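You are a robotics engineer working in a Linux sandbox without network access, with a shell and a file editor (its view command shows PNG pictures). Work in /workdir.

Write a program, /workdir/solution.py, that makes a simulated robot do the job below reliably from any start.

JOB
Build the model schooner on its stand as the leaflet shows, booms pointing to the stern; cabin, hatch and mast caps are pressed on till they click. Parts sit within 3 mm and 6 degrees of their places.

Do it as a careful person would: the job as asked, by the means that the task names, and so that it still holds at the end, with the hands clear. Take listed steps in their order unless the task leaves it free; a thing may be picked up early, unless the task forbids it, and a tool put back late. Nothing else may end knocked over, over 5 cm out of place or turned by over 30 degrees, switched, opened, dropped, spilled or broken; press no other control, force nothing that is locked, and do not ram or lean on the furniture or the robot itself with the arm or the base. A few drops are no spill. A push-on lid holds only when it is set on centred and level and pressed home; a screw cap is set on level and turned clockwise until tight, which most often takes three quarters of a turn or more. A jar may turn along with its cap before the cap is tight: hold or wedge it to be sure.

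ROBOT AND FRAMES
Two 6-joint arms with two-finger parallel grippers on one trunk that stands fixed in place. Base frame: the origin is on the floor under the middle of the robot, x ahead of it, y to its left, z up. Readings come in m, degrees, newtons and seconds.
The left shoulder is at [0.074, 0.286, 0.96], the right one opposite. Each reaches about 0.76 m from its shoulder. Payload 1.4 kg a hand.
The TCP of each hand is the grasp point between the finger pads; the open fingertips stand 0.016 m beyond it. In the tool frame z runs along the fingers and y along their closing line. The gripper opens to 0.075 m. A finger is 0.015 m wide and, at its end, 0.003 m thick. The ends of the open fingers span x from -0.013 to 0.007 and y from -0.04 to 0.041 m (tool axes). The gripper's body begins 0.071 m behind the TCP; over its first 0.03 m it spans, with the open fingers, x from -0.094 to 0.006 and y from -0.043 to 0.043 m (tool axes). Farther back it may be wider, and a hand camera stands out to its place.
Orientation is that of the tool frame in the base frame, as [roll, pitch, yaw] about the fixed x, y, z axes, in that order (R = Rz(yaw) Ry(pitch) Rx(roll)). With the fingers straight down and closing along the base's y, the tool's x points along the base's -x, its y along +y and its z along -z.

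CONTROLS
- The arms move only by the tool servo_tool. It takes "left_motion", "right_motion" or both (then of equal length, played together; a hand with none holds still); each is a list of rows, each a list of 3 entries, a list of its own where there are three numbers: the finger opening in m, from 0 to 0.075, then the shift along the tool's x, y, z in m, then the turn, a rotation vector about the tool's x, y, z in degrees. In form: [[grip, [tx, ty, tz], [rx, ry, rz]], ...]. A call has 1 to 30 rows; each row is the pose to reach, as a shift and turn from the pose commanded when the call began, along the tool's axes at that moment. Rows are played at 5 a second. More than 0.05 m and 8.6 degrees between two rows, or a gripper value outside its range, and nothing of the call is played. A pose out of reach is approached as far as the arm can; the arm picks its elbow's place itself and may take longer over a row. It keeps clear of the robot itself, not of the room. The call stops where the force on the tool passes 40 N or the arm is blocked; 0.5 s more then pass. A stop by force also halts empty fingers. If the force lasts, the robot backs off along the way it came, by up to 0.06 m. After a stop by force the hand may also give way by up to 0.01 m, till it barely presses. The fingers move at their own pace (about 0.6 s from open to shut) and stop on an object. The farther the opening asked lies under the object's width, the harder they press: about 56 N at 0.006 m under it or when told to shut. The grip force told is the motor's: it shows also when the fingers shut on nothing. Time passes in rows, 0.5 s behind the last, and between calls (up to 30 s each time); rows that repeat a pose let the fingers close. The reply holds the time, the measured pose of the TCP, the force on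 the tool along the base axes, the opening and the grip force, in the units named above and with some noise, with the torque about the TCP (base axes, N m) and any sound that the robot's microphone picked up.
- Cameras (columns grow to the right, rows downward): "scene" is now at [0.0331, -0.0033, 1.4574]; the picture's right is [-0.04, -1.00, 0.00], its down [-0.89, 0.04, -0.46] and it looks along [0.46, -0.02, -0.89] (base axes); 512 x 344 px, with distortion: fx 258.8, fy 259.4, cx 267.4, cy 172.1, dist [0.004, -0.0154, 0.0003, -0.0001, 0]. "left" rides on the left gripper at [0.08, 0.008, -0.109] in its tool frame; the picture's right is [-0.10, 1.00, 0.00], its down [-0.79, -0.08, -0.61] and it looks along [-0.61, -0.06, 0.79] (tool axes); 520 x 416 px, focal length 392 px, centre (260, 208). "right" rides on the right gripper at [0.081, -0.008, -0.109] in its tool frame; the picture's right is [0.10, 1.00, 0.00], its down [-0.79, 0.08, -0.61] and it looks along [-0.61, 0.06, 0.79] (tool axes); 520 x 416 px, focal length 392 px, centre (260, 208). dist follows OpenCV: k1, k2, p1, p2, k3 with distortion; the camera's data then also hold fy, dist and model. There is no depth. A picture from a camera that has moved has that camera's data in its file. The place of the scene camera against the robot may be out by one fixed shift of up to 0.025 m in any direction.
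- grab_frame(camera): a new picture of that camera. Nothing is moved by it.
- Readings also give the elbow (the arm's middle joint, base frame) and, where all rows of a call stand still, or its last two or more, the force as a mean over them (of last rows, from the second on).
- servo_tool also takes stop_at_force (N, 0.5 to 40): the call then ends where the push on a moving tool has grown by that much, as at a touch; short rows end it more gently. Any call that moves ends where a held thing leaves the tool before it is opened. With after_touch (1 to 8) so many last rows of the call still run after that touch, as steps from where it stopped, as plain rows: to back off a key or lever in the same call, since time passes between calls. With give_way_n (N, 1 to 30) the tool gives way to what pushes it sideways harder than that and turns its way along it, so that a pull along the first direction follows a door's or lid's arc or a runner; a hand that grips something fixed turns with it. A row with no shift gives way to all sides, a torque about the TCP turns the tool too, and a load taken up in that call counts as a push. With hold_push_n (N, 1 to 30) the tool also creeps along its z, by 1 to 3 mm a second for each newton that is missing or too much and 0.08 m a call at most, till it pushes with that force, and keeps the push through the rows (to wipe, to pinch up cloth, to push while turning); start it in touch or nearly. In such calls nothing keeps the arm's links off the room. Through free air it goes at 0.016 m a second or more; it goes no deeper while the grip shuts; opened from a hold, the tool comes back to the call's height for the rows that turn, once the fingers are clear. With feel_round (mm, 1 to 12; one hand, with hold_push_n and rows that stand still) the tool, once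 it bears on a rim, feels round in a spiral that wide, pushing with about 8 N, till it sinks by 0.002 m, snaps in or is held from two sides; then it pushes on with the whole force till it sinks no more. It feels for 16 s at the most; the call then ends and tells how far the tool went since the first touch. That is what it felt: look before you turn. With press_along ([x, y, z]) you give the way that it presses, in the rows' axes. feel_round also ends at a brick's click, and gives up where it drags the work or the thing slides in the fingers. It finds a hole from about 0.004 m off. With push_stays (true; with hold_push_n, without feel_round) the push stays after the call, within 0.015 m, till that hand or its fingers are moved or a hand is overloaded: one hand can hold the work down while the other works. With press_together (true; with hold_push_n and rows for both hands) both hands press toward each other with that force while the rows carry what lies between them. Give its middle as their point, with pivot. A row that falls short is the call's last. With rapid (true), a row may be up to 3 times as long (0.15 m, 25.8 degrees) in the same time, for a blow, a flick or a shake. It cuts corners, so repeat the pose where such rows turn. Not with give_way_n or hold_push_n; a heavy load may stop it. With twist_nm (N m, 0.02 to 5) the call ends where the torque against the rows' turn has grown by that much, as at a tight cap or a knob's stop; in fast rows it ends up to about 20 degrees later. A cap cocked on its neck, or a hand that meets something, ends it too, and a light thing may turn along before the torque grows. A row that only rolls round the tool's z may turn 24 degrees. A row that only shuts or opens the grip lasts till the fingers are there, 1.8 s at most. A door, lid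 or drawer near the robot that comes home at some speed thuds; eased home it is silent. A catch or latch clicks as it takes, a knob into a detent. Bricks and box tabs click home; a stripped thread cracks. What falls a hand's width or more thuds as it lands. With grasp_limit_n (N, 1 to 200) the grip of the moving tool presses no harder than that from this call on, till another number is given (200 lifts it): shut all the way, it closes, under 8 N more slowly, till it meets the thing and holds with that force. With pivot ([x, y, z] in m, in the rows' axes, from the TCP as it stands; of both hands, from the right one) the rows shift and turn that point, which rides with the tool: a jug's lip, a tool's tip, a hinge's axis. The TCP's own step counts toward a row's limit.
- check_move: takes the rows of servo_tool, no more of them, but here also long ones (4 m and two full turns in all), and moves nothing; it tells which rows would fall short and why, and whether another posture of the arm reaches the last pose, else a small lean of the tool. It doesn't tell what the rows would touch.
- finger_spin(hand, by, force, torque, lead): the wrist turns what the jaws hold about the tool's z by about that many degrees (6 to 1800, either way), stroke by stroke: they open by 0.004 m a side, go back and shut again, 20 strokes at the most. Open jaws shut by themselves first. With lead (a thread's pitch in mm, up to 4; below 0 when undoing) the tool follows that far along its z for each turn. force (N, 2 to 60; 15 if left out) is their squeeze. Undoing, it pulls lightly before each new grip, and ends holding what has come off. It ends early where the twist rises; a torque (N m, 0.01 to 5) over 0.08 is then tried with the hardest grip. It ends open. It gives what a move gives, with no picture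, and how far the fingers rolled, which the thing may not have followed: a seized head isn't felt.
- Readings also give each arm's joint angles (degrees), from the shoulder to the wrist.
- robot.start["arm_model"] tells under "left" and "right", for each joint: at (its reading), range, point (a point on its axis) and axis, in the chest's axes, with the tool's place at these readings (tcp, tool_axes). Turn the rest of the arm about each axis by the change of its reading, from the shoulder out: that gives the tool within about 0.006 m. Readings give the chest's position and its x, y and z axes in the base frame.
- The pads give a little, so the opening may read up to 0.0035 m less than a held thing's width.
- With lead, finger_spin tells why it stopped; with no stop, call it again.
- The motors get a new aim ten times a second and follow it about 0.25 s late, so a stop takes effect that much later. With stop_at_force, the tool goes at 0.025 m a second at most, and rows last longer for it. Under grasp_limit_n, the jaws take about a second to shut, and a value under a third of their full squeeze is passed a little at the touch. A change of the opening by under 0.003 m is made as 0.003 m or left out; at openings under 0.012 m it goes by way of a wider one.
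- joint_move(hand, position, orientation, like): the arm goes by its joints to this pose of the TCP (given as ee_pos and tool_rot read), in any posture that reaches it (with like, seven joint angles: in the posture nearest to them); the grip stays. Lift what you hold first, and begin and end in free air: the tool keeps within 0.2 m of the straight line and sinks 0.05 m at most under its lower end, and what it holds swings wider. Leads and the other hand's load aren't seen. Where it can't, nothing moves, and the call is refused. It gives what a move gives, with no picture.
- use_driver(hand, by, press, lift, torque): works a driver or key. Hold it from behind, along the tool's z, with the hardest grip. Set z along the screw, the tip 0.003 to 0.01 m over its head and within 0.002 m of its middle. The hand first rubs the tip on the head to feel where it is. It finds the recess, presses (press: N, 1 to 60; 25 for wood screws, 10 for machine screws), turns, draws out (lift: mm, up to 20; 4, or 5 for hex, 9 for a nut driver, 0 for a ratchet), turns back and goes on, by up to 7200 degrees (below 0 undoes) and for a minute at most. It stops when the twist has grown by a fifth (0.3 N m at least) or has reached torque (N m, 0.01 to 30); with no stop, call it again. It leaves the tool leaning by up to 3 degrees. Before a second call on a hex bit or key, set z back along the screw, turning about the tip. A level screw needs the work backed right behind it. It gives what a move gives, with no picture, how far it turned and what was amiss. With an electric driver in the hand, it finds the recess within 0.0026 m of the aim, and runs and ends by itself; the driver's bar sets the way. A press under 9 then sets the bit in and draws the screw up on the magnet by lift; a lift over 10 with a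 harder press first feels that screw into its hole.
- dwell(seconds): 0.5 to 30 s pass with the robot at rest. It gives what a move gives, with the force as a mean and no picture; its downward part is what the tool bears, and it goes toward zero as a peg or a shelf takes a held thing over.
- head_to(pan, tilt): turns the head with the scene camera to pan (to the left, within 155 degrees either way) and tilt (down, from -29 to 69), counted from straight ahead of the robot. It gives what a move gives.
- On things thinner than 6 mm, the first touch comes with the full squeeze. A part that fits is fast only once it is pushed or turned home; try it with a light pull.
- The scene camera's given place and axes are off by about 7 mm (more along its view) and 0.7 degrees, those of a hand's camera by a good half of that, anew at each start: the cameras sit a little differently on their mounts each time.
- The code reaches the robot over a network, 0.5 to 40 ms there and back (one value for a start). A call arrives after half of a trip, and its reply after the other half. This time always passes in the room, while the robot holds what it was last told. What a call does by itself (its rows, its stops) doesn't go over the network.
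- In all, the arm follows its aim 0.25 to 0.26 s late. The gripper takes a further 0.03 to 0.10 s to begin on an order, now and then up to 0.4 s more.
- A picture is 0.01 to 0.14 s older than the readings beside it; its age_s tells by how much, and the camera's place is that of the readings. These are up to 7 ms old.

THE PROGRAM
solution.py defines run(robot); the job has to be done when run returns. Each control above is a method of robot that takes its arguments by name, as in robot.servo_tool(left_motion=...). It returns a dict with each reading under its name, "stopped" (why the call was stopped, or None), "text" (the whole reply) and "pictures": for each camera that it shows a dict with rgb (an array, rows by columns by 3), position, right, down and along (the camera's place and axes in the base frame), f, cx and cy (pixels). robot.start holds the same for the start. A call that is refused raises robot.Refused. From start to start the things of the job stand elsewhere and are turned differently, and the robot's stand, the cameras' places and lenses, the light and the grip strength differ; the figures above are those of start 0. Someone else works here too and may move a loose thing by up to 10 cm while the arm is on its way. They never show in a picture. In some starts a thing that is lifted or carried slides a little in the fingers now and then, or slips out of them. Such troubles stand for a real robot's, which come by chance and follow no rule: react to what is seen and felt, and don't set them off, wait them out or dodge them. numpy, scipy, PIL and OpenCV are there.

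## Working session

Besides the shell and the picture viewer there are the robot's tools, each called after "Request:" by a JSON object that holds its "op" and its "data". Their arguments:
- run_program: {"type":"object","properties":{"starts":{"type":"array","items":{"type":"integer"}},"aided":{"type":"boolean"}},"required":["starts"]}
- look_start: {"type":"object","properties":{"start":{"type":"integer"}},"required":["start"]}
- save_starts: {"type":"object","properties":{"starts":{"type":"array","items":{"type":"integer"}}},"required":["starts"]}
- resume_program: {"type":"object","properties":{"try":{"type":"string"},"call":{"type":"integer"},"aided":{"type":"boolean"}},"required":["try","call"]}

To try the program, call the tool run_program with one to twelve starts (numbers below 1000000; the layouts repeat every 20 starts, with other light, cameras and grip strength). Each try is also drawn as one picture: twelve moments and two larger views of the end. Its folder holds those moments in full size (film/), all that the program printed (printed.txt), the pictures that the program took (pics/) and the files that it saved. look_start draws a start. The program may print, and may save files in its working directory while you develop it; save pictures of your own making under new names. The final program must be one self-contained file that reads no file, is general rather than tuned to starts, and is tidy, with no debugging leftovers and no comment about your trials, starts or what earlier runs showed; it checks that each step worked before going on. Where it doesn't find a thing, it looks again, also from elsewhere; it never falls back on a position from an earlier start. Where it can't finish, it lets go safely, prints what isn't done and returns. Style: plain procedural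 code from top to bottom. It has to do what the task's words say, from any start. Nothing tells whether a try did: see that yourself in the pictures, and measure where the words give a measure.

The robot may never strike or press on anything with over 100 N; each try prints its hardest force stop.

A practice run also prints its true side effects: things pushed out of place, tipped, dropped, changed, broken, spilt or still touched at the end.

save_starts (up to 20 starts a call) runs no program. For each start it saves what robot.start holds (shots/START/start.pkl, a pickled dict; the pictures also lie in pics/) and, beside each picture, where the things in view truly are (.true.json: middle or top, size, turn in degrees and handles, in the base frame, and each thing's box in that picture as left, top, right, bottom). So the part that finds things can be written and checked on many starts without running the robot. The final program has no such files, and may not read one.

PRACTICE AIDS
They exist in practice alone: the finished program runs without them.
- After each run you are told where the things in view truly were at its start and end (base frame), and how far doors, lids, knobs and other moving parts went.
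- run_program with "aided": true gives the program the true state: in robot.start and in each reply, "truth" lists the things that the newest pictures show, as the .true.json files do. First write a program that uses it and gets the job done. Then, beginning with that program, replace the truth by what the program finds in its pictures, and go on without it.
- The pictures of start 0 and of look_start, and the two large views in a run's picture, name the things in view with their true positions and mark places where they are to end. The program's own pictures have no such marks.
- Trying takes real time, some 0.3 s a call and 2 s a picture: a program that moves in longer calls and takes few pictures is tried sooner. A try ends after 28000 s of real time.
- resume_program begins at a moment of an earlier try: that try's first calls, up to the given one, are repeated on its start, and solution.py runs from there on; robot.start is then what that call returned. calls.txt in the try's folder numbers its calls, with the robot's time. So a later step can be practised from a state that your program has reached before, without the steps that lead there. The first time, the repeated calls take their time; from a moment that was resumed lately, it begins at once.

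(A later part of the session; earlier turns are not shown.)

```bash
cd /workdir && cat src/i_work.py
```

```text
# ---------------------------------------------------------------- picking up and putting down

def shove_of(thing):
    """The slip of a thing that has been pushed over the table; in a socket it can only be raised or turned."""
    if thing.socket:
        return thing, spread((0.2, 0.2, 6), (1, 1, 0.3) if thing.name in PLANKS else (1.5, 1.5, 22 if "gaff" in thing.name else 10))
    return thing, spread((6, 6, 0.1), (0.1, 0.1, 3 if thing.name in BIG else 10)), frame(middle_of(thing))


def slide_of(thing):
    """The slip of a held thing between the pads."""
    return thing, spread((4, 0.4, 4), (1, 6, 1)), pose_of(thing.parent) @ frame(Z * 0.008)


def lose_track(thing):
    """A thing that the fingers have upset has to be looked for; a small one may lie with another side up now."""
    thing.misses, thing.upset = 2, thing.name not in BIG and not thing.socket


def widest_opening(arm, thing, tool, width):
    """The widest opening with which the hand is about as free as with the least one, and its way out; or None."""
    obstacles, options = obstacles_for(arm, [thing], PARKED), []
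    for slack in (SLACK, 0.014, 0.024):
        found = examine(arm, thing.shape, pose_of(thing), tool, width, 0, obstacles, -0.5 * MM, slack)
        if found:
            options.append((min(found.room, 0.003) + 0.03 * slack, slack, (min(OPEN, width + slack), found.out)))
    return max(options)[2] if options else None


def shun(thing, grip):
    """Makes grips like this one less welcome from now on."""
    grips = grips_of(thing.name)
    grips.costs += 1.0 * (abs((grips.poses - grip)[:, :3] * (1, 1, 1, 25)).max((1, 2)) < 0.3)


def hover_over(thing, plan):
    """Brings the open fingers before a thing and makes sure that it is there. Returns their way out."""
    arm, seen = plan.arm, thing.confirmed
    for stage in range(3):
        tool = pose_of(thing) @ plan.spin @ plan.grip
        room = widest_opening(arm, thing, tool, plan.width)
        if not room:
            raise Trouble("no room for the fingers at the " + thing.name)
        arm.opening, out = room
        if stage == 2:
            break
        if stage == 0 or norm(step_between(pose_of(arm), shifted(tool, out))[:3]) > 0.012:
            travel(arm, joints_or_trouble(arm, shifted(tool, out)))
        if stage == 1:
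            run_in(arm, shifted(tool, out - unit(out) * 0.01), unit(out) * 0.01)
        view = look(arm, shove_of(thing))
        say("hover", thing, view)  #D
        seen = shows(view, thing) or (seen and not lacks(view, thing))
    if lies_otherwise(view, thing):
        thing.upset = True
        raise Trouble("the %s doesn't lie as it seemed to" % thing.name)
    thing.confirmed, thing.misses = False, 2 * (not seen)
    if not seen:
        raise Trouble("the %s isn't where it was" % thing.name)
    return out


def note_grip(arm, thing, plan):
    """The part rides on the hand now, centred between the pads and turned as they press it."""
    tool, thing.local = pose_of(arm), thing.local @ plan.spin
    attach(thing, arm)
    if not plan.lines.any():
        loosen(thing, spread((2, 2, 0.5), (3, 3, 15)), frame(middle_of(thing)))
    loosen(thing, spread((0.4, 3, 0.4), (3, 1.5, 3)), tool @ frame(Z * 0.008))
    pose, across = pose_of(thing), tool[:3, 1]
    contact = carry(pose @ plan.grip, Z * 0.008)
    rows = [(*across, *np.cross(contact - pose[:3, 3], across), (tool[:3, 3] - contact) @ across)] / np.array(0.2 * MM)
    lines = [(0, 0, 0, *np.cross(line, across), -line @ across) for line in pose[:3, :3].T[plan.lines]]
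    rows = np.vstack([rows, np.reshape(lines, (-1, 7)) / ((2 if thing.name in PLANKS else 0.8) * DEG)])
    learn(thing, arm, rows[:, :6].T @ rows[:, :6], rows[:, :6].T @ rows[:, 6])
    thing.width, thing.pinched, thing.out = plan.width, arm.width, plan.out


def grasp(thing, plan):
    """Shuts the fingers on a thing and checks that they hold it. Returns the way that they came in."""
    arm = plan.arm
    park(other_arm(arm))
    out = hover_over(thing, plan)
    tool = pose_of(thing) @ plan.spin @ plan.grip
    for _ in range(3):
        glide(arm, shifted(tool, unit(out) * 0.009), 0.006)
        q = glide(arm, tool, 0.003)
        log("  grip miss", step_between(pose_of(arm), tool)[:3] * 1000)  #D
        miss = norm(step_between(pose_of(arm), tool)[:3])
        if not 1.3 * MM < miss < 0.01:
            break
        note_trim(arm, q)
    opening = arm.opening
    if miss < 0.01:
        set_opening(arm, 0)
    log("  width", round(arm.width * 1000, 1), "of", round(plan.width * 1000, 1), "moved", step_between(tool, pose_of(arm))[:3] * 1000)  #D
    leeway_in_width = 3 * MM + plan.width * (0.15 if thing.name in PLANKS else 0 if plan.lines.any() else 0.7)
    if arm.opening or abs(arm.width + 1.5 * MM - plan.width) > leeway_in_width or arm.width < 0.2 * plan.width - MM:
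        set_opening(arm, opening)
        glide(arm, shifted(tool, out))
        lose_track(thing)
        raise Trouble("the fingers missed the " + thing.name)
    note_grip(arm, thing, plan)
    return out


def lift(thing, out=Z * HOVER):
    """Takes a held thing straight up, out of its socket or off its ground; at the end of the arm's reach by the way that the hand came."""
    arm, socket = thing.parent, thing.socket
    rise = Z * (HOVER + (socket.depth - max(0, height_over(thing, socket)) if socket else 0))
    goal = shifted(pose_of(arm), rise if socket or reach(arm, shifted(pose_of(arm), rise)) is not None else 0.7 * out)
    for force in (0, 2, 5, 10):
        glide(arm, goal, 0.004, Z * force)
        if pose_of(arm)[2, 3] > goal[2, 3] - 0.007:
            thing.socket = None
            return
    let_go(thing, socket)
    raise Trouble("the %s doesn't come free" % thing.name)


def pick_up(thing, plan):
    """Grips and lifts a thing, and counts the failures in a row."""
    try:
        lift(thing, grasp(thing, plan))
    except Trouble:
        shun(thing, plan.grip)
        world.failures += 1
        raise
    world.failures, thing.clicked = 0, False


def has_slipped(thing):
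    return thing.parent.width < min(thing.pinched - 2 * MM, 0.75 * thing.pinched) or thing.misses >= 4


def check_hold(thing):
    if has_slipped(thing):
        raise Trouble("the %s has slipped out of the fingers" % thing.name)


def settle(thing, place):
    """The part is taken to be down in its socket, with no more than the play that it has there."""
    place = place.rest or place
    yaw = heading((inverse(pose_of(place)) @ pose_of(thing))[:3, 0]) * (thing.name not in (*PLANKS, *ROUND))
    lean = 1.2 if thing.name in ("mast", "jib") else 0.2 if thing.name in PLANKS else 0.7
    swing = 0.01 if thing.name in ROUND else 0.25 if thing.name in PLANKS else 2
    reset(thing, place.parent, place.local @ frame(axes=turn(Z * yaw)), spread(0.25, (lean, lean, swing)))
    thing.socket, thing.upset = place, False


def let_go(thing, socket):
    """Takes the strain off the arm, opens the fingers and draws them away."""
    arm = thing.parent
    arm.trim = np.zeros(6)
    play(arm, [arm.q] * 2)
    tool, thing.socket = pose_of(arm), socket
    attach(thing, socket and socket.parent)
    opening, out = widest_opening(arm, thing, tool, thing.width) or (min(OPEN, thing.width + SLACK), thing.out)
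    set_opening(arm, opening)
    if socket:
        settle(thing, socket)
    else:
        loosen(thing, spread(1.0, 2))
    glide(arm, shifted(tool, out), 0.006)
    arm.opening = min(OPEN, opening + 0.012)


def tool_for(thing, place, height):
    """The tool's pose with the held part that high over a station."""
    pose = pose_of(place)
    return shifted(pose, (pose[:3, 2] if place.depth else Z) * height) @ inverse(thing.local)


def bring_over(thing, place, height):
    """Carries a held part to that height over a station and sees how it sits in the fingers."""
    arm = thing.parent
    park(other_arm(arm))
    travel(arm, joints_or_trouble(arm, tool_for(thing, place, height)))
    view = look(arm, *ship_slips(), slide_of(thing))
    say("over", thing, view, place.parent or thing)  #D
    check_hold(thing)
    if room_at(arm, tool_for(thing, place, 0), thing.width, obstacles_for(arm)) < -1.5 * MM:
        raise Trouble("the %s doesn't go there as it is held" % thing.name)


def put_down(thing, place):
    arm = thing.parent
    bring_over(thing, place, HOVER)
    run_in(arm, tool_for(thing, place, 0.007), Z * 0.008)
    for below in (1.5, 4):
        glide(arm, tool_for(thing, place, -below * MM), 0.002)
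        if step_between(pose_of(place), pose_of(thing))[2] < 0.5 * MM:
            break
    log("  put", step_between(pose_of(place), pose_of(thing)) * (1000, 1000, 1000, 57, 57, 57))  #D
    let_go(thing, None)
    reset(thing, None, shifted(pose_of(place.rest or place), step_between(pose_of(place), pose_of(thing))[:3] * (1, 1, 0)), spread((2, 2, 0.3), (0.5, 0.5, 3)))
    view = look(arm, shove_of(thing))
    say("put down", thing, view)  #D
    if not shows(view, thing):
        lose_track(thing)


# ---------------------------------------------------------------- fitting

def entry_points(thing):
    """Where a part first meets its seat, in its own frame."""
    return np.array([(0, 0, thing.shape.corners[:, 2].min())] + [(STERN_PIN * MM, 0, 0)] * (thing.name in PLANKS))


def offsets_from(thing, place):
    return carry(inverse(pose_of(place)) @ pose_of(thing), entry_points(thing)) - entry_points(thing)


def height_over(thing, place):
    return offsets_from(thing, place)[:, 2].max()


def beside(thing, place):
    """How far a part's entry is from its station's line."""
    return lengths(offsets_from(thing, place)[:, :2]).max()


def slide(thing, place, height, pace, force=0.0):
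    """Moves a held part along its station's line to that height, pushing down with that force."""
    arm, start = thing.parent, height_over(thing, place)
    heights = np.linspace(start, height, math.ceil(abs(height - start) / pace) + 1)[1:]
    play(arm, [joints_for(arm.parent.local, tool_for(thing, place, each)) for each in (*heights, height)], -Z * force)


def ship_slips():
    """How the ship may have changed: the stand may have been pushed, a mast may lean over and a gaff may swing round."""
    return ([shove_of(stand) for stand in named("stand")]
            + [(mast, spread(0.05, (3, 3, 0.05)), pose_of(mast) @ MAST_PIVOT) for mast in world.fitted.values() if mast.name == "mast"]
            + [(gaff, spread(0.05, (0.5, 0.5, 8))) for gaff in world.fitted.values() if "gaff" in gaff.name])


def is_on_a_mast(place):
    return place.parent in named("mast")


def watch(thing, place, eyes):
    """Sees where a held part and its seat are; either may have moved, which the first eye that sees it tells best."""
    views = []
    for eye in eyes:
        views.append(look(eye, *ship_slips(), *[slide_of(thing)] * (not any(shows(view, thing) for view in views))))
    for view in views: say(view.camera.parent.name, thing, view, place.parent)  #D
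    log("  seen", offsets_from(thing, place).ravel() * 1000 - [0, 0, place.depth * 1000] * len(entry_points(thing)))  #D
    check_hold(thing)
    if named("stand")[0].misses >= 3:
        raise Trouble("the stand isn't where it was")


def sight_in(thing, place, earlier):
    """Sees afresh, with the other hand from two new sides, how a held part stands over its station. Returns the arms that see them."""
    arm, eyes = thing.parent, []
    avoid = bodies_along(arm, tool_for(thing, place, 0), (0, thing.out, Z * (place.depth + HOVER)), arm.width)
    target = carry(pose_of(thing), entry_points(thing).mean(0) - Z * 0.002)
    loosen(thing, spread(0.7, 0.7))
    loosen(place.parent, spread(0.02, (0.7, 0.7, 0.02)) if is_on_a_mast(place) else spread((0.1, 0.1, 0.01), (0.01, 0.01, 0.1)))
    for _ in range(2):
        watcher = go_to_see([thing, place.parent], target, 0.2, earlier[-1:], avoid, [other_arm(arm)])
        if watcher:
            eyes = [watcher]
            watch(thing, place, eyes)
            earlier.append(pose_of(watcher.camera)[:3, 3])
    return eyes + [arm]


def line_up(thing, place, eyes):
    """Holds a part just over its station, as well in line as the arm can."""
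    arm = thing.parent
    for _ in range(3):
        for _ in range(2):
            run_in(arm, tool_for(thing, place, place.depth + 0.006), Z * 0.009)
            log("  run in", round(beside(thing, place) * 1000, 1), round((height_over(thing, place) - place.depth) * 1000, 1))  #D
            if beside(thing, place) < 0.6 * MM:
                break
        before = tool_for(thing, place, place.depth)
        if eyes:
            watch(thing, place, eyes)
        if norm(step_between(before, tool_for(thing, place, place.depth))[:3]) < 0.8 * MM and beside(thing, place) < 1.0 * MM:
            break


def note_entry(thing, place):
    """A part that has gone in is on its station's line."""
    pose, axes = pose_of(thing), pose_of(place)[:3, :2].T
    rows = np.array([(*axis, *np.cross(pose[:3, :3] @ point, axis), -off) for point, offsets in zip(entry_points(thing), offsets_from(thing, place))
                     for axis, off in zip(axes, offsets)]) / ((2 if is_on_a_mast(place) else 0.5) * MM)
    loosen(thing, spread((0.7, 0.7, 0.1), 0.3))
    learn(thing, place.parent, rows[:, :6].T @ rows[:, :6], rows[:, :6].T @ rows[:, 6])


def enter(thing, place):
    """Pecks at the hole or pin with a held part, where it is seen and round that place, till it goes in. Returns the arms that see it."""
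    earlier, eyes = [pose_of(thing.parent.camera)[:3, 3]], []
    for attempt in range(12):
        radius, angle = 0.6 * MM * attempt ** 0.5 * (attempt % 4 > 0), 2.4 * attempt
        trial = Record(**vars(place))
        trial.local = place.local @ frame(turn(Z * angle) @ X * radius, turn(Z * radius * world.random.normal() * 6 * (thing.name in PLANKS)))
        if attempt % 4 == 0 or is_on_a_mast(place):
            run_in(thing.parent, tool_for(thing, place, place.depth + 0.008), Z * 0.009)
            eyes = sight_in(thing, place, earlier)
        line_up(thing, trial, eyes if attempt % 4 == 0 else [])
        thing.socket = place
        for force in (0, 2.5):
            slide(thing, trial, place.depth - 0.009, 0.0015, force)
            log("  peck", attempt, force, offsets_from(thing, place).ravel() * 1000 - [0, 0, place.depth * 1000] * len(entry_points(thing)))  #D
            if height_over(thing, place) < place.depth - 0.005:
                break
        watch(thing, place, eyes)
        if thing.clicked or (height_over(thing, place) < place.depth - 0.0045 and beside(thing, place) < 0.005):
            note_entry(thing, place)
            return eyes
        lift(thing)
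    thing.upset = thing.name in PLANKS or thing.shape.radius < 0.045 or place.parent.name == "tray"
    raise NoRoute("the %s doesn't go in as it is held" % thing.name)


def push_home(thing, place):
    """Slides a held part that has entered down to its seat, with more force where it sticks."""
    stuck = 0
    while stuck < 3:
        height = height_over(thing, place)
        slide(thing, place, max(height - 0.025, -2 * MM), 0.004 if height > 0.03 else 0.002, 1.0 + 3 * stuck)
        log("  down", stuck, offsets_from(thing, place).ravel() * 1000)  #D
        if height_over(thing, place) < (0.3 + stuck) * MM:
            break
        stuck = stuck + 1 if height_over(thing, place) > height - 0.004 else 0
    if height_over(thing, place) > 0.014:
        raise Trouble("the %s sticks on its way down" % thing.name)


def press(arm, thing):
    """Presses the fingertips down where they are, harder and harder, till the part clicks."""
    q, arm.trim, last = arm.q, np.zeros(6), 0
    for force in (7, 11, 15, 19, 23, 27, 31):
        if not thing.clicked:
            play(arm, [q] * 4, -np.outer(np.linspace(last, force, 4), Z))
            log("  press", force, step_between(tool_at(arm, q), pose_of(arm))[:3] * 1000, world.robot.log[-1]["reply"][arm.name + "_force"])  #D
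            last = force
    play(arm, [arm.q] * 4, -np.outer(np.linspace(0.7 * last, 0, 4), Z))


def rake_mast(thing, place, angle):
    """If a held part is on a mast, leans that toward the stern by this angle and to neither side."""
    if is_on_a_mast(place):
        mast, height = place.parent, height_over(thing, place)
        raked = mast.socket.local @ MAST_PIVOT @ frame(axes=turn(-Y * angle)) @ inverse(MAST_PIVOT)
        reset(mast, mast.parent, raked, spread(0.25, (1, 1, 0.01)))
        glide(thing.parent, tool_for(thing, place, max(height, 0)), 0.002)


def seat_and_let_go(thing, place):
    """Pushes a held part home, till it clicks if it has to. A mast has play in its hole and is left leaning as its sail pulls it."""
    rake_mast(thing, place, 0)
    push_home(thing, place)
    if thing.name in CLICKING and not thing.clicked and height_over(thing, place) < 0.006:
        press(thing.parent, thing)
    rake_mast(thing, place, 3 * DEG)
    let_go(thing, place)


def error_of(thing, place):
    """How far a part is from its station: the distance of its middle, and its turn."""
    middle = frame(thing.shape.centre)
    error = step_between(pose_of(as_turned(thing, place)) @ middle, pose_of(thing) @ middle)
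    return norm(error[:3]), norm(error[3:5] if thing.name in ROUND else error[3:])


def as_turned(thing, place):
    """Of the station's turns that are all the same to a part, the one nearest to how the part is turned."""
    spin = min(spins_of(thing.name), key=lambda spin: norm(step_between(pose_of(place) @ spin, pose_of(thing))[3:]))
    return Record(**vars(place) | dict(local=place.local @ spin))


def is_in_line(thing, place):
    """Whether a part is in or on its station already, so that pushing and turning it will do."""
    return (thing.socket is not None and beside(thing, place) < 0.005 and height_over(thing, place) < place.depth - 0.003
            and error_of(thing, place)[1] < (70 if "gaff" in thing.name else 25) * DEG)


def transfer(thing, stations):
    """Moves a part to a final one of these stations, if need be by way of others. Returns the arms that saw it arrive."""
    for _ in range(5):
        held = thing.parent in world.arms.values()
        plan = route_to(thing, stations)
        if not plan:
            raise NoRoute("there is no way to move the " + thing.name)
        log(thing.name, plan.arm.name, "legs", sum(not each.rest for each in plan.way), "lean" * bool(plan.to.rest), "value", round(plan.value, 1), "width", round(plan.width * 1000, 1), "tilt", round(np.degrees(np.arccos(-(pose_of(thing) @ plan.spin @ plan.grip)[2, 2]))), "to", pose_of(plan.to)[:3, 3] * 1000)  #D
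        stations, final = stations + [each for each in plan.way if each not in stations], plan.to.final
        if not held:
            pick_up(thing, plan)
            view = look(plan.arm, slide_of(thing))
            say("lifted", thing, view)  #D
            check_hold(thing)
            grip, plan = plan.grip, plan_route(thing, [station(pose_of(thing)), Record(**vars(plan.to) | dict(final=True))], 1)
            if not plan:
                shun(thing, grip)
                continue
        thing.out, eyes = plan.out, [plan.arm]
        if plan.to.depth:
            bring_over(thing, plan.to, plan.to.depth + HOVER)
            eyes = enter(thing, plan.to)
            seat_and_let_go(thing, plan.to)
        else:
            put_down(thing, plan.to)
        if final:
            return eyes
        if thing.misses >= 2:
            break
    raise Trouble("the %s hasn't got to its place" % thing.name)


def adjust(thing, place):
    """Takes hold of a part that is in line with its seat and pushes and turns it home."""
    plan = plan_route(thing, [station(pose_of(thing)), station(place.local, place.parent, final=True)], 1)
    if not plan:
        raise Trouble("the %s can't be gripped where it sits" % thing.name)
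    log("adjust", thing.name, plan.arm.name, np.array(error_of(thing, place)) * (1000, 57))  #D
    grasp(thing, plan)
    place = as_turned(thing, place)
    glide(plan.arm, tool_for(thing, place, max(0, height_over(thing, place)) + MM), 0.003)
    seat_and_let_go(thing, place)
    return [plan.arm]


def touch(thing, plan, action):
    """Sets the shut fingertips on a thing, lets them act there and takes them away."""
    if not plan:
        raise Trouble("the fingertips can't get at the " + thing.name)
    arm, grip = plan[0], inverse(pose_of(thing)) @ plan[1]
    park(other_arm(arm))
    arm.opening = 0.03
    travel(arm, joints_or_trouble(arm, shifted(plan[1], way_off(plan[1]))))
    view = look(arm, *(ship_slips() if thing.socket else [shove_of(thing)]))
    say("touch", thing, view)  #D
    if lacks(view, thing) and not thing.socket:
        thing.misses = 2
        raise Trouble("the %s isn't where it was" % thing.name)
    set_opening(arm, 0)
    for _ in range(2):
        run_in(arm, shifted(pose_of(thing) @ grip, Z * 0.005), Z * 0.006)
    glide(arm, shifted(pose_of(thing) @ grip, -Z * 0.003), 0.002)
    log("  touched", step_between(pose_of(thing) @ grip, pose_of(arm))[:3] * 1000)  #D
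    try:
        action(arm)
    finally:
        glide(arm, shifted(pose_of(arm), way_off(pose_of(arm))), 0.006)
        arm.opening = 0.03
    return [arm]


def press_on(thing):
    return touch(thing, plan_press(thing), lambda arm: press(arm, thing))


def drag(thing, shift, plan):
    """Slides a thing over the table: a plank with the fingertips lightly pressed on it, anything else from behind."""
    def pull(arm):
        start, force = pose_of(arm), 3 * (thing.name in PLANKS)
        glide(arm, start, push=-Z * force)
        glide(arm, shifted(start, shift), 0.004, (unit(shift) / 2 - Z) * force)
        log("  dragged", step_between(start, pose_of(arm))[:3] * 1000, shift * 1000)  #D
        thing.local = shifted(thing.local, step_between(start, pose_of(arm))[:3] * (1, 1, 0))
        loosen(*shove_of(thing))

    touch(thing, plan, pull)
    lose_track(thing)
```

```bash
cd /workdir && cat src/f_motion.py; cat devlog.py
```

```text
# ---------------------------------------------------------------- moving

RUN_UP = np.array([0.35, 0.6, 0.6, 0.8, 0.9, 0.8]) * DEG
ESCAPES = [(0.04, 0), (0.08, 0), (0.12, 0), (0.16, 0), (0.2, 0), (0, 0.03), (0.04, 0.04), (0, 0.08), (0.1, 0.08)]  # up and back


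def leeway(arm, q):
    """How far each joint is from its limit; the wrist also has to stay ahead of the shoulder."""
    reading, upper, lower = q - arm.errors[0], q[..., 1:2], q[..., 1:2] + q[..., 2:3]
    out = UPPER_ARM * np.sin(upper) + FOREARM[0] * np.cos(lower) + FOREARM[2] * np.sin(lower)
    return np.where(out > 0.08, np.minimum(reading - LOWEST, HIGHEST - reading), -1)


def is_cramped(arm, q, margin):
    """Whether the hand comes that near to its own upper arm or to the column under it."""
    if q[2] + q[3] < 70 * DEG:
        return False
    bodies, column = arm_bodies(arm, q, OPEN), (COLUMN, arm.parent.local @ frame(axes=turn(Z * q[0])))
    return gap(bodies[:3] + bodies[-1:], boxed([([bodies[4], column], 0)]), margin, floor=0) < margin


def reach(arm, tool):
    """The joint angles for this pose of the tool, or None."""
    q = joints_for(arm.parent.local, tool)
    return q if leeway(arm, q).min() > 0 and not is_cramped(arm, q, 0.016) else None


def joints_or_trouble(arm, tool):
    q = reach(arm, tool)
    if q is None:
        raise Trouble("out of the %s arm's reach" % arm.name)
    return q


def tool_at(arm, q):
    return link_poses(arm.parent.local, q)[6]


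def load_of(arm):
    return next((thing for thing in world.things if thing.parent is arm), None)


def other_arm(arm):
    return world.arms[OTHER[arm.name]]


def obstacles_for(arm, without=(), other_at=None):
    """All that this arm has to keep clear of, with the other arm where it is or in the given posture."""
    things = [thing for thing in world.things if not any(rides_on(thing, other) for other in (arm, *without))]
    return boxed([(placed(things), 0), (world.fixtures.values(), 0.004), (arm_bodies(other_arm(arm), other_at), 0.025)])


def boxed(groups):
    """Obstacles from groups of bodies, each group with a distance to keep on top."""
    bodies = [body for group, _ in groups for body in group]
    clouds = [carry(pose, shape.cloud) for shape, pose in bodies]
    return Record(bodies=bodies, clouds=clouds, pads=np.array([pad for group, pad in groups for _ in group]),
                  low=np.array([cloud.min(0) for cloud in clouds]), high=np.array([cloud.max(0) for cloud in clouds]))


def gap(bodies, obstacles, enough=0.05, floor=TABLE, hopeless=-3 * MM):
    """The least distance of these bodies from the table and the obstacles, up to what is enough."""
    least = enough
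    for shape, pose in bodies:
        corners = carry(pose, shape.corners)
        low, high = corners.min(0), corners.max(0)
        least = min(least, low[2] - floor)
        apart = np.maximum(obstacles.low - high, low - obstacles.high).max(1) - obstacles.pads
        for k in np.flatnonzero(apart < least):
            if least < hopeless:
                return least
            (other, other_pose), cloud, pad = obstacles.bodies[k], obstacles.clouds[k], obstacles.pads[k]
            near = cloud[(np.maximum(low - cloud, cloud - high) < max(least, 0) + pad).all(1)]
            if len(near):
                least = min(least, clearance(shape, (near - pose[:3, 3]) @ pose[:3, :3]).min() - pad)
            least = min(least, clearance(other, carry(inverse(other_pose) @ pose, shape.cloud)).min() - pad)
    return least


def moving_bodies(arm, q, opening=None):
    """The bodies of the arm and of its load at these joint angles."""
    bodies = arm_bodies(arm, q, opening)
    return bodies + [(thing.shape, bodies[2][1] @ thing.local) for thing in world.things if thing.parent is arm]


def span(one, two):
    return lengths((one - two) * LEVERS)


def within_limits(arm, q):
    return np.clip(q, LOWEST + arm.errors[0] + DEG, HIGHEST + arm.errors[0] - DEG)


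def tightened(corners, is_free):
    """The way with its needless corners left out and the others drawn in."""
    rest, corners = corners[1:], corners[:1]
    while rest:
        skip = next((n for n in range(len(rest) - 1, 0, -1) if is_free(corners[-1], rest[n])), 0)
        corners, rest = corners + [rest[skip]], rest[skip + 1:]
    for share, k in itertools.product((0.6, 0.35, 0.2), range(1, len(corners) - 1)):
        before, corner, after = corners[k - 1:k + 2]
        chord = before + (after - before) * span(before, corner) / (span(before, corner) + span(corner, after))
        nearer = corner + share * (chord - corner)
        if is_free(before, nearer) and is_free(nearer, after):
            corners[k] = nearer
    return corners


def find_way(arm, goal):
    """Corner postures of a free way to the goal, or None: two trees of postures grow from its ends till they meet."""
    obstacles, start, opening = obstacles_for(arm), arm.q, max(arm.opening, arm.width)
    limits = np.minimum(np.minimum(leeway(arm, start), leeway(arm, goal)), 0) - 1e-9
    ends = [(gap(moving_bodies(arm, end, opening), obstacles, hopeless=-1) - 2 * MM, end) for end in (start, goal)]

    def advance(a, b, margin):
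        done, last = 0.0, a
        while done < span(a, b):
            q = a + (b - a) * done / span(a, b)
            needed = min(margin, *(room + 8 * margin * span(q, end) for room, end in ends))
            spare = gap(moving_bodies(arm, q, opening), obstacles, needed + 0.04, hopeless=needed) - needed
            if spare < 0 or (leeway(arm, q) < limits).any() or (span(q, start) > 0.03 and is_cramped(arm, q, 0.012)):
                return last
            done, last = done + 0.6 * spare + 0.005, q
        return b

    def grow(tree, toward, margin):
        branch = tree[span(np.array([branch[-1] for branch in tree]), toward).argmin()]
        tip = advance(branch[-1], toward, margin)
        if tip is toward or span(tip, branch[-1]) > 0.01:
            tree.append(branch + [tip if tip is toward else 0.8 * tip + 0.2 * branch[-1]])
        return tip is toward

    for margin, rounds in ((0.022, 80), (0.013, 200), (0.005, 500)):
        trees = [[start]], [[goal]]
        for k in range(rounds):
            near, far = trees[k % 2], trees[1 - k % 2]
            if k < 19:
                tool, (up, back) = tool_at(arm, near[0][0]), ESCAPES[(k - 1) // 2]
                aim = joints_for(arm.parent.local, shifted(tool, Z * up - tool[:3, 2] * back))
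            else:
                tip = near[world.random.integers(len(near))][-1]
                aim = tip + world.random.uniform() * (PARKED - tip) * (0, 1, 1, 0.5, 0.5, 0) * (k % 3 > 0)
                aim = aim + world.random.normal(size=6) * world.random.uniform(0.02, 0.16) / np.sqrt(LEVERS)
            count = len(near)
            if k:
                grow(near, within_limits(arm, aim), margin)
            if (len(near) > count or not k) and grow(far, near[-1][-1], margin):
                if margin < 0.01: log("  hard way", margin, k)  #D
                return tightened(trees[0][-1] + trees[1][-1][-2::-1], lambda a, b: advance(a, b, margin) is b)
    log("no way", [round(room * 1000) for room, _ in ends], start / DEG, goal / DEG)  #D
    return None


def note_sound(arm, heard):
    """A snap tells that the part at the hand has clicked home, a pop that it has come off again."""
    parts = [thing for thing in world.things if thing.name in CLICKING and thing.socket]
    for sound in re.findall("click|snap|pop", str(heard)) if parts else ():
        min(parts, key=lambda part: norm(middle_of(part) - pose_of(arm)[:3, 3])).clicked = sound != "pop"


def send(arm, aims):
    """Plays these poses, given as the robot reads them, as rows."""
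    for first in range(0, len(aims), 30):
        rows = [inverse(arm.command) @ aim for aim in aims[first:first + 30]]
        rows = [[arm.opening, row[:3, 3].tolist(), (turn_of(row[:3, :3]) / DEG).tolist()] for row in rows]
        reply = note_reply(world.robot.servo_tool(**{arm.name + "_motion": rows}))
        arm.command = aims[first:first + 30][-1]
        note_sound(arm, reply.get("heard"))
        if reply.get("heard"): log("  heard", reply["heard"])  #D
        if "out of reach" in reply["text"]:
            log("  short row", arm.q / DEG)  #D
            arm.synced = False
        if reply["stopped"]:
            for each in world.arms.values():
                each.command, each.synced = read_tool(reply, each.name), False
            for load in filter(None, map(load_of, world.arms.values())) if "left the tool" in reply["stopped"] else ():
                load.pinched = np.inf
            raise Trouble("the %s arm was stopped: %s" % (arm.name, reply["stopped"]))


def aim_for(arm, q, push):
    """What to ask of the joints so that they rest at q: ahead of it by their friction, by the load and by a push of the tool."""
    effects, torques = joint_effects(q)
    load, point = load_of(arm), Z * 0.016
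    if load:
        point, push = carry(load.local, load.shape.centre), push + Z * sum(solid.weight for solid in load.shape.solids)
    extra = effects.T @ np.concatenate([push, np.cross(tool_at(arm, q)[:3, :3] @ point, push)])
    lead = np.where(arm.forward, 1, -1) * (FRICTION[0] + FRICTION[1] * abs(torques)) + arm.trim
    lead += extra * (1 / STIFFNESS + np.maximum(arm.errors[1], 0) * (norm(push) > 4))
    return np.clip(q - (arm.errors * error_terms(arm, q)).sum(0) + lead, LOWEST, HIGHEST)


def play(arm, path, pushes=(0, 0, 0)):
    """Follows a path of true joint angles, with a push for all of it or for each posture."""
    aims, last, asked = [], arm.q, joints_for(SHOULDERS[arm.name], arm.command)
    for q, push in zip(path, np.broadcast_to(pushes, (len(path), 3))):
        back = np.where(arm.forward, last - q, q - last) * LEVERS
        arm.forward, last = arm.forward ^ (back > 0.45 * MM), np.where((back < 0) | (back > 0.45 * MM), q, last)
        aim = aim_for(arm, q, push)
        step = joint_effects(aim)[0] @ (aim - asked)
        count = math.ceil(max(norm(step[:3]) / 0.042, norm(step[3:]) / (7.2 * DEG), 1))
        aims += [link_poses(SHOULDERS[arm.name], each)[6] for each in np.linspace(asked, aim, count + 1)[1:]]
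        asked = aim
    send(arm, aims)


def note_trim(arm, q):
    """Learns from where a slow move through free air has ended how the aim has to be trimmed."""
    arm.trim = np.clip(arm.trim + (q - arm.q) / (1.4 + 0.6 * arm.trims), -3 * DEG, 3 * DEG)
    arm.trims = min(arm.trims + 1, 3)


def sync(arm):
    """Makes the robot's commanded pose known again, by a move of the joints to where the arm is."""
    aim = link_poses(SHOULDERS[arm.name], aim_for(arm, arm.q, np.zeros(3)))[6]
    angles = Rotation.from_matrix(aim[:3, :3]).as_euler("xyz", degrees=True)
    try:
        note_reply(world.robot.joint_move(hand=arm.name, position=aim[:3, 3].tolist(), orientation=angles.tolist()))
        arm.command, arm.synced = aim, True
    except world.robot.Refused:
        log("  sync refused")  #D
        arm.synced = False


def travel(arm, goal, alone=False):
    """Goes to a posture by a free way; unless it has to manage alone, the other arm is parked if it is in the way."""
    other = other_arm(arm)
    alone, bodies = alone or load_of(other) or is_parked(other), boxed([(arm_bodies(other), 0.025)])
    if not alone and goal is not PARKED and min(gap(moving_bodies(arm, q), bodies, floor=0) for q in np.linspace(goal, arm.q, 5)[:-1]) < 0.02:
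        park(other)
    arm.trim, arm.trims = np.zeros(6), 0
    if not arm.synced:
        sync(arm)
    corners, path = find_way(arm, goal), []
    if not corners and not alone and not is_parked(other):
        travel(other, PARKED, True)
        corners = find_way(arm, goal)
    if not corners:
        raise Trouble("no free way for the %s arm" % arm.name)
    for a, b in zip(corners, corners[1:]):
        tools = [tool_at(arm, q) for q in np.linspace(a, b, 6)]
        steps = [step_between(one, two) for one, two in zip(tools, tools[1:])]
        count = math.ceil(5 * max(max(norm(step[:3]) / 0.035, norm(step[3:]) / (6 * DEG)) for step in steps) + 1e-6)
        path += [*np.linspace(a, b, count + 1)[1:], b]
    play(arm, path)
    if span(arm.q, goal) > 0.012:
        play(arm, [goal] * 3)
    if span(arm.q, goal) > 0.03:
        arm.synced = False
        raise Trouble("the %s arm didn't get where it was sent" % arm.name)


def is_parked(arm):
    return abs(arm.q - PARKED).max() < 5 * DEG


def park(arm):
    if not is_parked(arm):
        travel(arm, PARKED)


def glide(arm, goal, pace=0.01, push=(0, 0, 0)):
    """Moves the tool straight to the goal, by that far a row. Returns the joint angles that it should end with."""
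    start = pose_of(arm)
    step = step_between(start, goal)
    count = math.ceil(max(norm(step[:3]) / pace, norm(step[3:]) / (4 * DEG), 1))
    path = [joints_for(arm.parent.local, nudged(start, step * min(1, k / count))) for k in range(1, count + 2)]
    play(arm, path, push)
    return path[-1]


def run_in(arm, goal, back):
    """Comes to the goal from a little way back, so that each joint always runs in from the same side."""
    q = joints_or_trouble(arm, goal)
    run = joints_for(arm.parent.local, shifted(goal, back)) - q
    run = np.maximum(abs(run), RUN_UP) * np.where(run > -0.02 * DEG, 1, -1)
    run *= min(1, *((leeway(arm, q) + 3 * DEG) / abs(run)), 5 * DEG / abs(run).max())
    play(arm, [q + run * share for share in (0.7, 1, 1, 0.6, 0.3, 0.15, 0.06, 0, 0)])
    note_trim(arm, q)


def set_opening(arm, opening):
    arm.opening = opening
    send(arm, [arm.command] * 2)


# ---------------------------------------------------------------- choosing where to look from

def view_postures(arm, target, distance, count, tilt):
    """Postures in which the camera looks past the fingertips at the target, from about that distance."""
    mount = arm.camera.local
    for _ in range(count):
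        yaw, pitch, roll, far, up, side = world.random.uniform(-1, 1, 6)
        axes = turn(Z * yaw * np.pi) @ turn(Y * (pitch + 0.3) * -tilt * DEG) @ turn(X * roll * tilt * 0.7 * DEG) @ DOWN
        sight = mount[:3, :3] @ unit((0.12 * side, -0.2 + 0.1 * up, 1))
        q = reach(arm, frame(target - axes @ (mount[:3, 3] + sight * distance * (1 + 0.12 * far)), axes))
        if q is not None and leeway(arm, q).min() > 3 * DEG:
            yield q


def view_from(arm, q, without=()):
    """What the arm's camera would have before it in this posture."""
    blockers = placed(thing for thing in world.things if not rides_on(thing, arm) and thing not in without)
    own = moving_bodies(arm, q, OPEN)
    return Record(pose=own[2][1] @ arm.camera.local, focal=392, centre=np.array([260, 208]), size=np.array([520, 416]),
                  blockers=blockers + own[:3] + own[8:] + arm_bodies(other_arm(arm)))


def first_free(arm, postures, avoid=()):
    """The first of these postures that leaves the open hand plenty of room, or None."""
    obstacles = [obstacles_for(arm, other_at=None if load_of(other_arm(arm)) else PARKED), boxed([([PLATFORM, *avoid], 0.02)])]
    return next((q for q in postures if all(gap(moving_bodies(arm, q, OPEN), each) > 0.018 for each in obstacles)), None)


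def best_view(arm, things, target, distance, earlier=(), avoid=()):
    """A free posture from which the things show well near the target, from another side than the earlier places, or None."""
    scored = []
    for q in itertools.islice(view_postures(arm, target, distance, 2000, 65), 100):
        amounts = []
        for thing in things:
            view, pose = view_from(arm, q, [thing]), pose_of(thing)
            edges = visible_edges(thing.shape, pose, view)
            amounts.append(edges.weights @ np.exp(-lengths(carry(pose, thing.shape.points[edges.index]) - target) / 0.06))
        sight = view.pose[:3, 3] - target
        fresh = min([1] + [0.1 + norm(np.cross(unit(sight), unit(place - target))) for place in earlier])
        fresh *= 1 + (len(things) > 1 and in_sight(view_from(arm, q), target[None])[0])
        scored.append((np.prod(amounts) ** (1 / len(things)) * fresh / norm(sight) / (1 + 0.3 * span(q, arm.q)), len(scored), q))
    return first_free(arm, [q for score, _, q in sorted(scored, reverse=True) if score > 0], avoid)


def go_to_see(things, target, distance, earlier=(), avoid=(), arms=None):
    """Brings the camera of an empty hand to where it shows these things. Returns that arm, or None."""
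    arms = arms or sorted(world.arms.values(), key=lambda arm: norm(arm.parent.local[:3, 3] - target))
    for factor, arm in itertools.product((1, 1.35, 1.8), arms):
        posture = None if load_of(arm) else best_view(arm, things, target, distance * factor, earlier, avoid)
        if posture is not None:
            arm.opening = OPEN
            travel(arm, posture)
            return arm
    return None




import pickle as _pickle, time as _time, traceback as _tb
TRUE = {'model stand':'stand','model cask':'cask','model bowsprit':'bowsprit','model cabin':'cabin','cargo hatch':'hatch','model mast':'mast','large gaff sail':'large gaff','small gaff sail':'small gaff','jib sail':'jib','model helm':'helm','black keel':'keel','red hull plank':'red plank','white hull plank':'white plank','yellow hull plank':'yellow plank','blue hull plank':'blue plank','model deck':'deck','mast cap':'cap'}
def log(*a): print('%4.0f' % getattr(world.robot, 'clock', 0), *a)
def _truth(thing, pool=None):
    c = middle_of(thing)
    return min((t for t in (world.robot.truth if pool is None else pool) if TRUE.get(t['name']) == thing.name), key=lambda t: norm(np.array(t['centre']) - c), default=None)
def _err(thing, pool=None):
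    t = _truth(thing, pool)
    return [] if t is None else ['err', ((np.array(t['centre']) - middle_of(thing)) * 1000).round().astype(int)]
def _shot(what, thing, view, n=None, extra=()):
    world.robot.shots.append(dict(n=n or world.robot.pics, what=what, thing=thing.name if thing else '', rgb=cv2.imencode('.jpg', view.rgb, [1, 92])[1], pose=view.pose if extra else pose_of(view.camera), focal=view.focal, centre=view.centre,
        things=[(t.name, pose_of(t), t is thing) for t in world.things] + list(extra), arms={h: (a.parent.local, a.q, a.width) for h, a in world.arms.items()}, hand=getattr(view.camera.parent, 'name', 'scene')))
def say(what, thing, view, *more):
    out = []
    for t in dict.fromkeys(t for t in (thing, *more) if t):
        f = view.fits.get(t)
        out.append(t.name[:6] + (' %s%.2f/%.2f/%.0f s%.0f' % ('' if f.good else 'BAD ', f.support, f.score, f.count, f.surprise) if f else ' unseen'))
    bad = [t.name[:6] for t, f in view.fits.items() if not f.good and t is not thing]
    log('  #%d' % view.number, what, *out, 'n%d' % len(view.fits), *(['bad', *bad] if bad else []), *(_err(thing) if thing else []))
    _shot(what, thing, view, view.number)
def say_fits(name, pose, fits, views):
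    log('  inspect', name, pose[:3, 3] * 1000, *['#%d' % v.number for v in views], *['%s %.2f/%.2f/%.0f' % (f.name, f.support, f.score, f.merit) for f in fits[:1] + [f for f in fits if norm(step_between(f.pose, fits[0].pose)[3:]) > .5 or f.name != fits[0].name][:1]])
    for v in views: _shot('inspect ' + name, None, v, v.number, [(f.name, f.pose, True) for f in fits[:1]] or [(name, pose, True)])
def report_things():
    pool = list(world.robot.seen.values())
    out = [(t.name[:6], *_err(t, pool)[1:]) for t in world.things if t.name not in ('tray', 'leaflet') and t not in world.fitted.values()]
    log('THINGS missing', [n for n in SHAPES if is_missing(n)], 'off', *[o for o in out if len(o) < 2 or norm(o[1]) > 3.5])
def dump_world(name):
    _pickle.dump(dict(things=[(t.name, pose_of(t), t.socket and (t.socket.local, t.socket.depth)) for t in world.things], fixtures={k: (s.corners, p) for k, (s, p) in world.fixtures.items()},
        arms={h: (a.parent.local, a.errors, a.camera.local) for h, a in world.arms.items()}, truth=list(getattr(world.robot, 'seen', {}).values())), open(name, 'wb'))
def report_seat(thing, place):
    t = _truth(thing)
    e = min((step_between(pose_of(place) @ s, pose_of(thing)) for s in spins_of(thing.name)), key=lambda s: norm(s[3:]))
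    log('  seat', thing.name, e * (1000, 1000, 1000, 57, 57, 57), *(['true', (np.array(t['centre']) - carry(pose_of(place), thing.shape.centre)) * 1000, 'yaw', round(wrap(t['yaw'] * DEG - heading(pose_of(place)[:3, 0])) / DEG), 'tilt', t['tilt']] if t else []))
_make_view = make_view
def make_view(picture):
    v = _make_view(picture); v.number = getattr(world.robot, 'pics', 0) if hasattr(world, 'robot') else 0
    return v
class _Log:
    def __init__(self, robot):
        self._robot, self.start, self.Refused, self.log = robot, robot.start, robot.Refused, []
        self.clock = 0; self.pics = 0; self.truth = []; self.shots = []; self.seen = {}; self.t0 = _time.time()
        self.log.append(dict(call='start', reply=robot.start))
    def __getattr__(self, name):
        def call(**kw):
            if LIMIT and self.clock > LIMIT: raise KeyboardInterrupt
            reply = getattr(self._robot, name)(**kw)
            self.clock = reply.get('clock', self.clock)
            if name == 'grab_frame':
                self.pics += 1; self.truth = reply.get('truth') or []
                for t in self.truth: self.seen[t['name'], tuple(np.round(np.array(t['centre'][:2]) / .03)) if TRUE.get(t['name']) in ROUND else 0] = t
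            small = {k: v for k, v in reply.items() if k != 'pictures'}
            self.log.append(dict(call=name, kw=kw, reply=small, pic=self.pics, command={h: a.command.copy() for h, a in getattr(world, 'arms', {}).items()}))
            return reply
        return call
SAVE = True
class _Pickler(_pickle.Pickler):
    def persistent_id(self, o):
        return 'Record' if o is Record else 'robot' if o is world.robot else 'PLATFORM' if o is PLATFORM else next((k for k, v in SHAPES.items() if v is o), None)
def save_state(name):
    try: _Pickler(open(name, 'wb')).dump(vars(world))
    except Exception as e: print('no state', e)
_persist = persist
def persist(step, *a):
    global TRIES
    easy = a and a[0] not in PLANKS and 'mast' not in a[0]
    TRIES = 10 if easy else 14
    if a and SAVE: save_state('state_%s_%d.pkl' % (a[0].replace(' ', '_'), len(world.robot.log) - 1))
    try: return _persist(step, *a)
    except Trouble:
        if not easy: raise
        log('SKIPPED', *a)
_run = run
def run(robot):
    np.set_printoptions(precision=1, suppress=True, linewidth=200)
    lg = _Log(robot)
    try: _run(lg)
    except KeyboardInterrupt: print('LIMIT')
    except Exception: print('CRASH', _tb.format_exc()[-1500:])
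    _pickle.dump(lg.log, open('log.pkl', 'wb')); _pickle.dump(lg.shots, open('shots.pkl', 'wb'))
    print('END clock', lg.clock, 'pics', lg.pics, 'calls', len(lg.log), 'real', round(_time.time() - lg.t0), 'cpu', round(_time.process_time()), 'fitted', len(world.fitted))
    print('.' * 2000)
```

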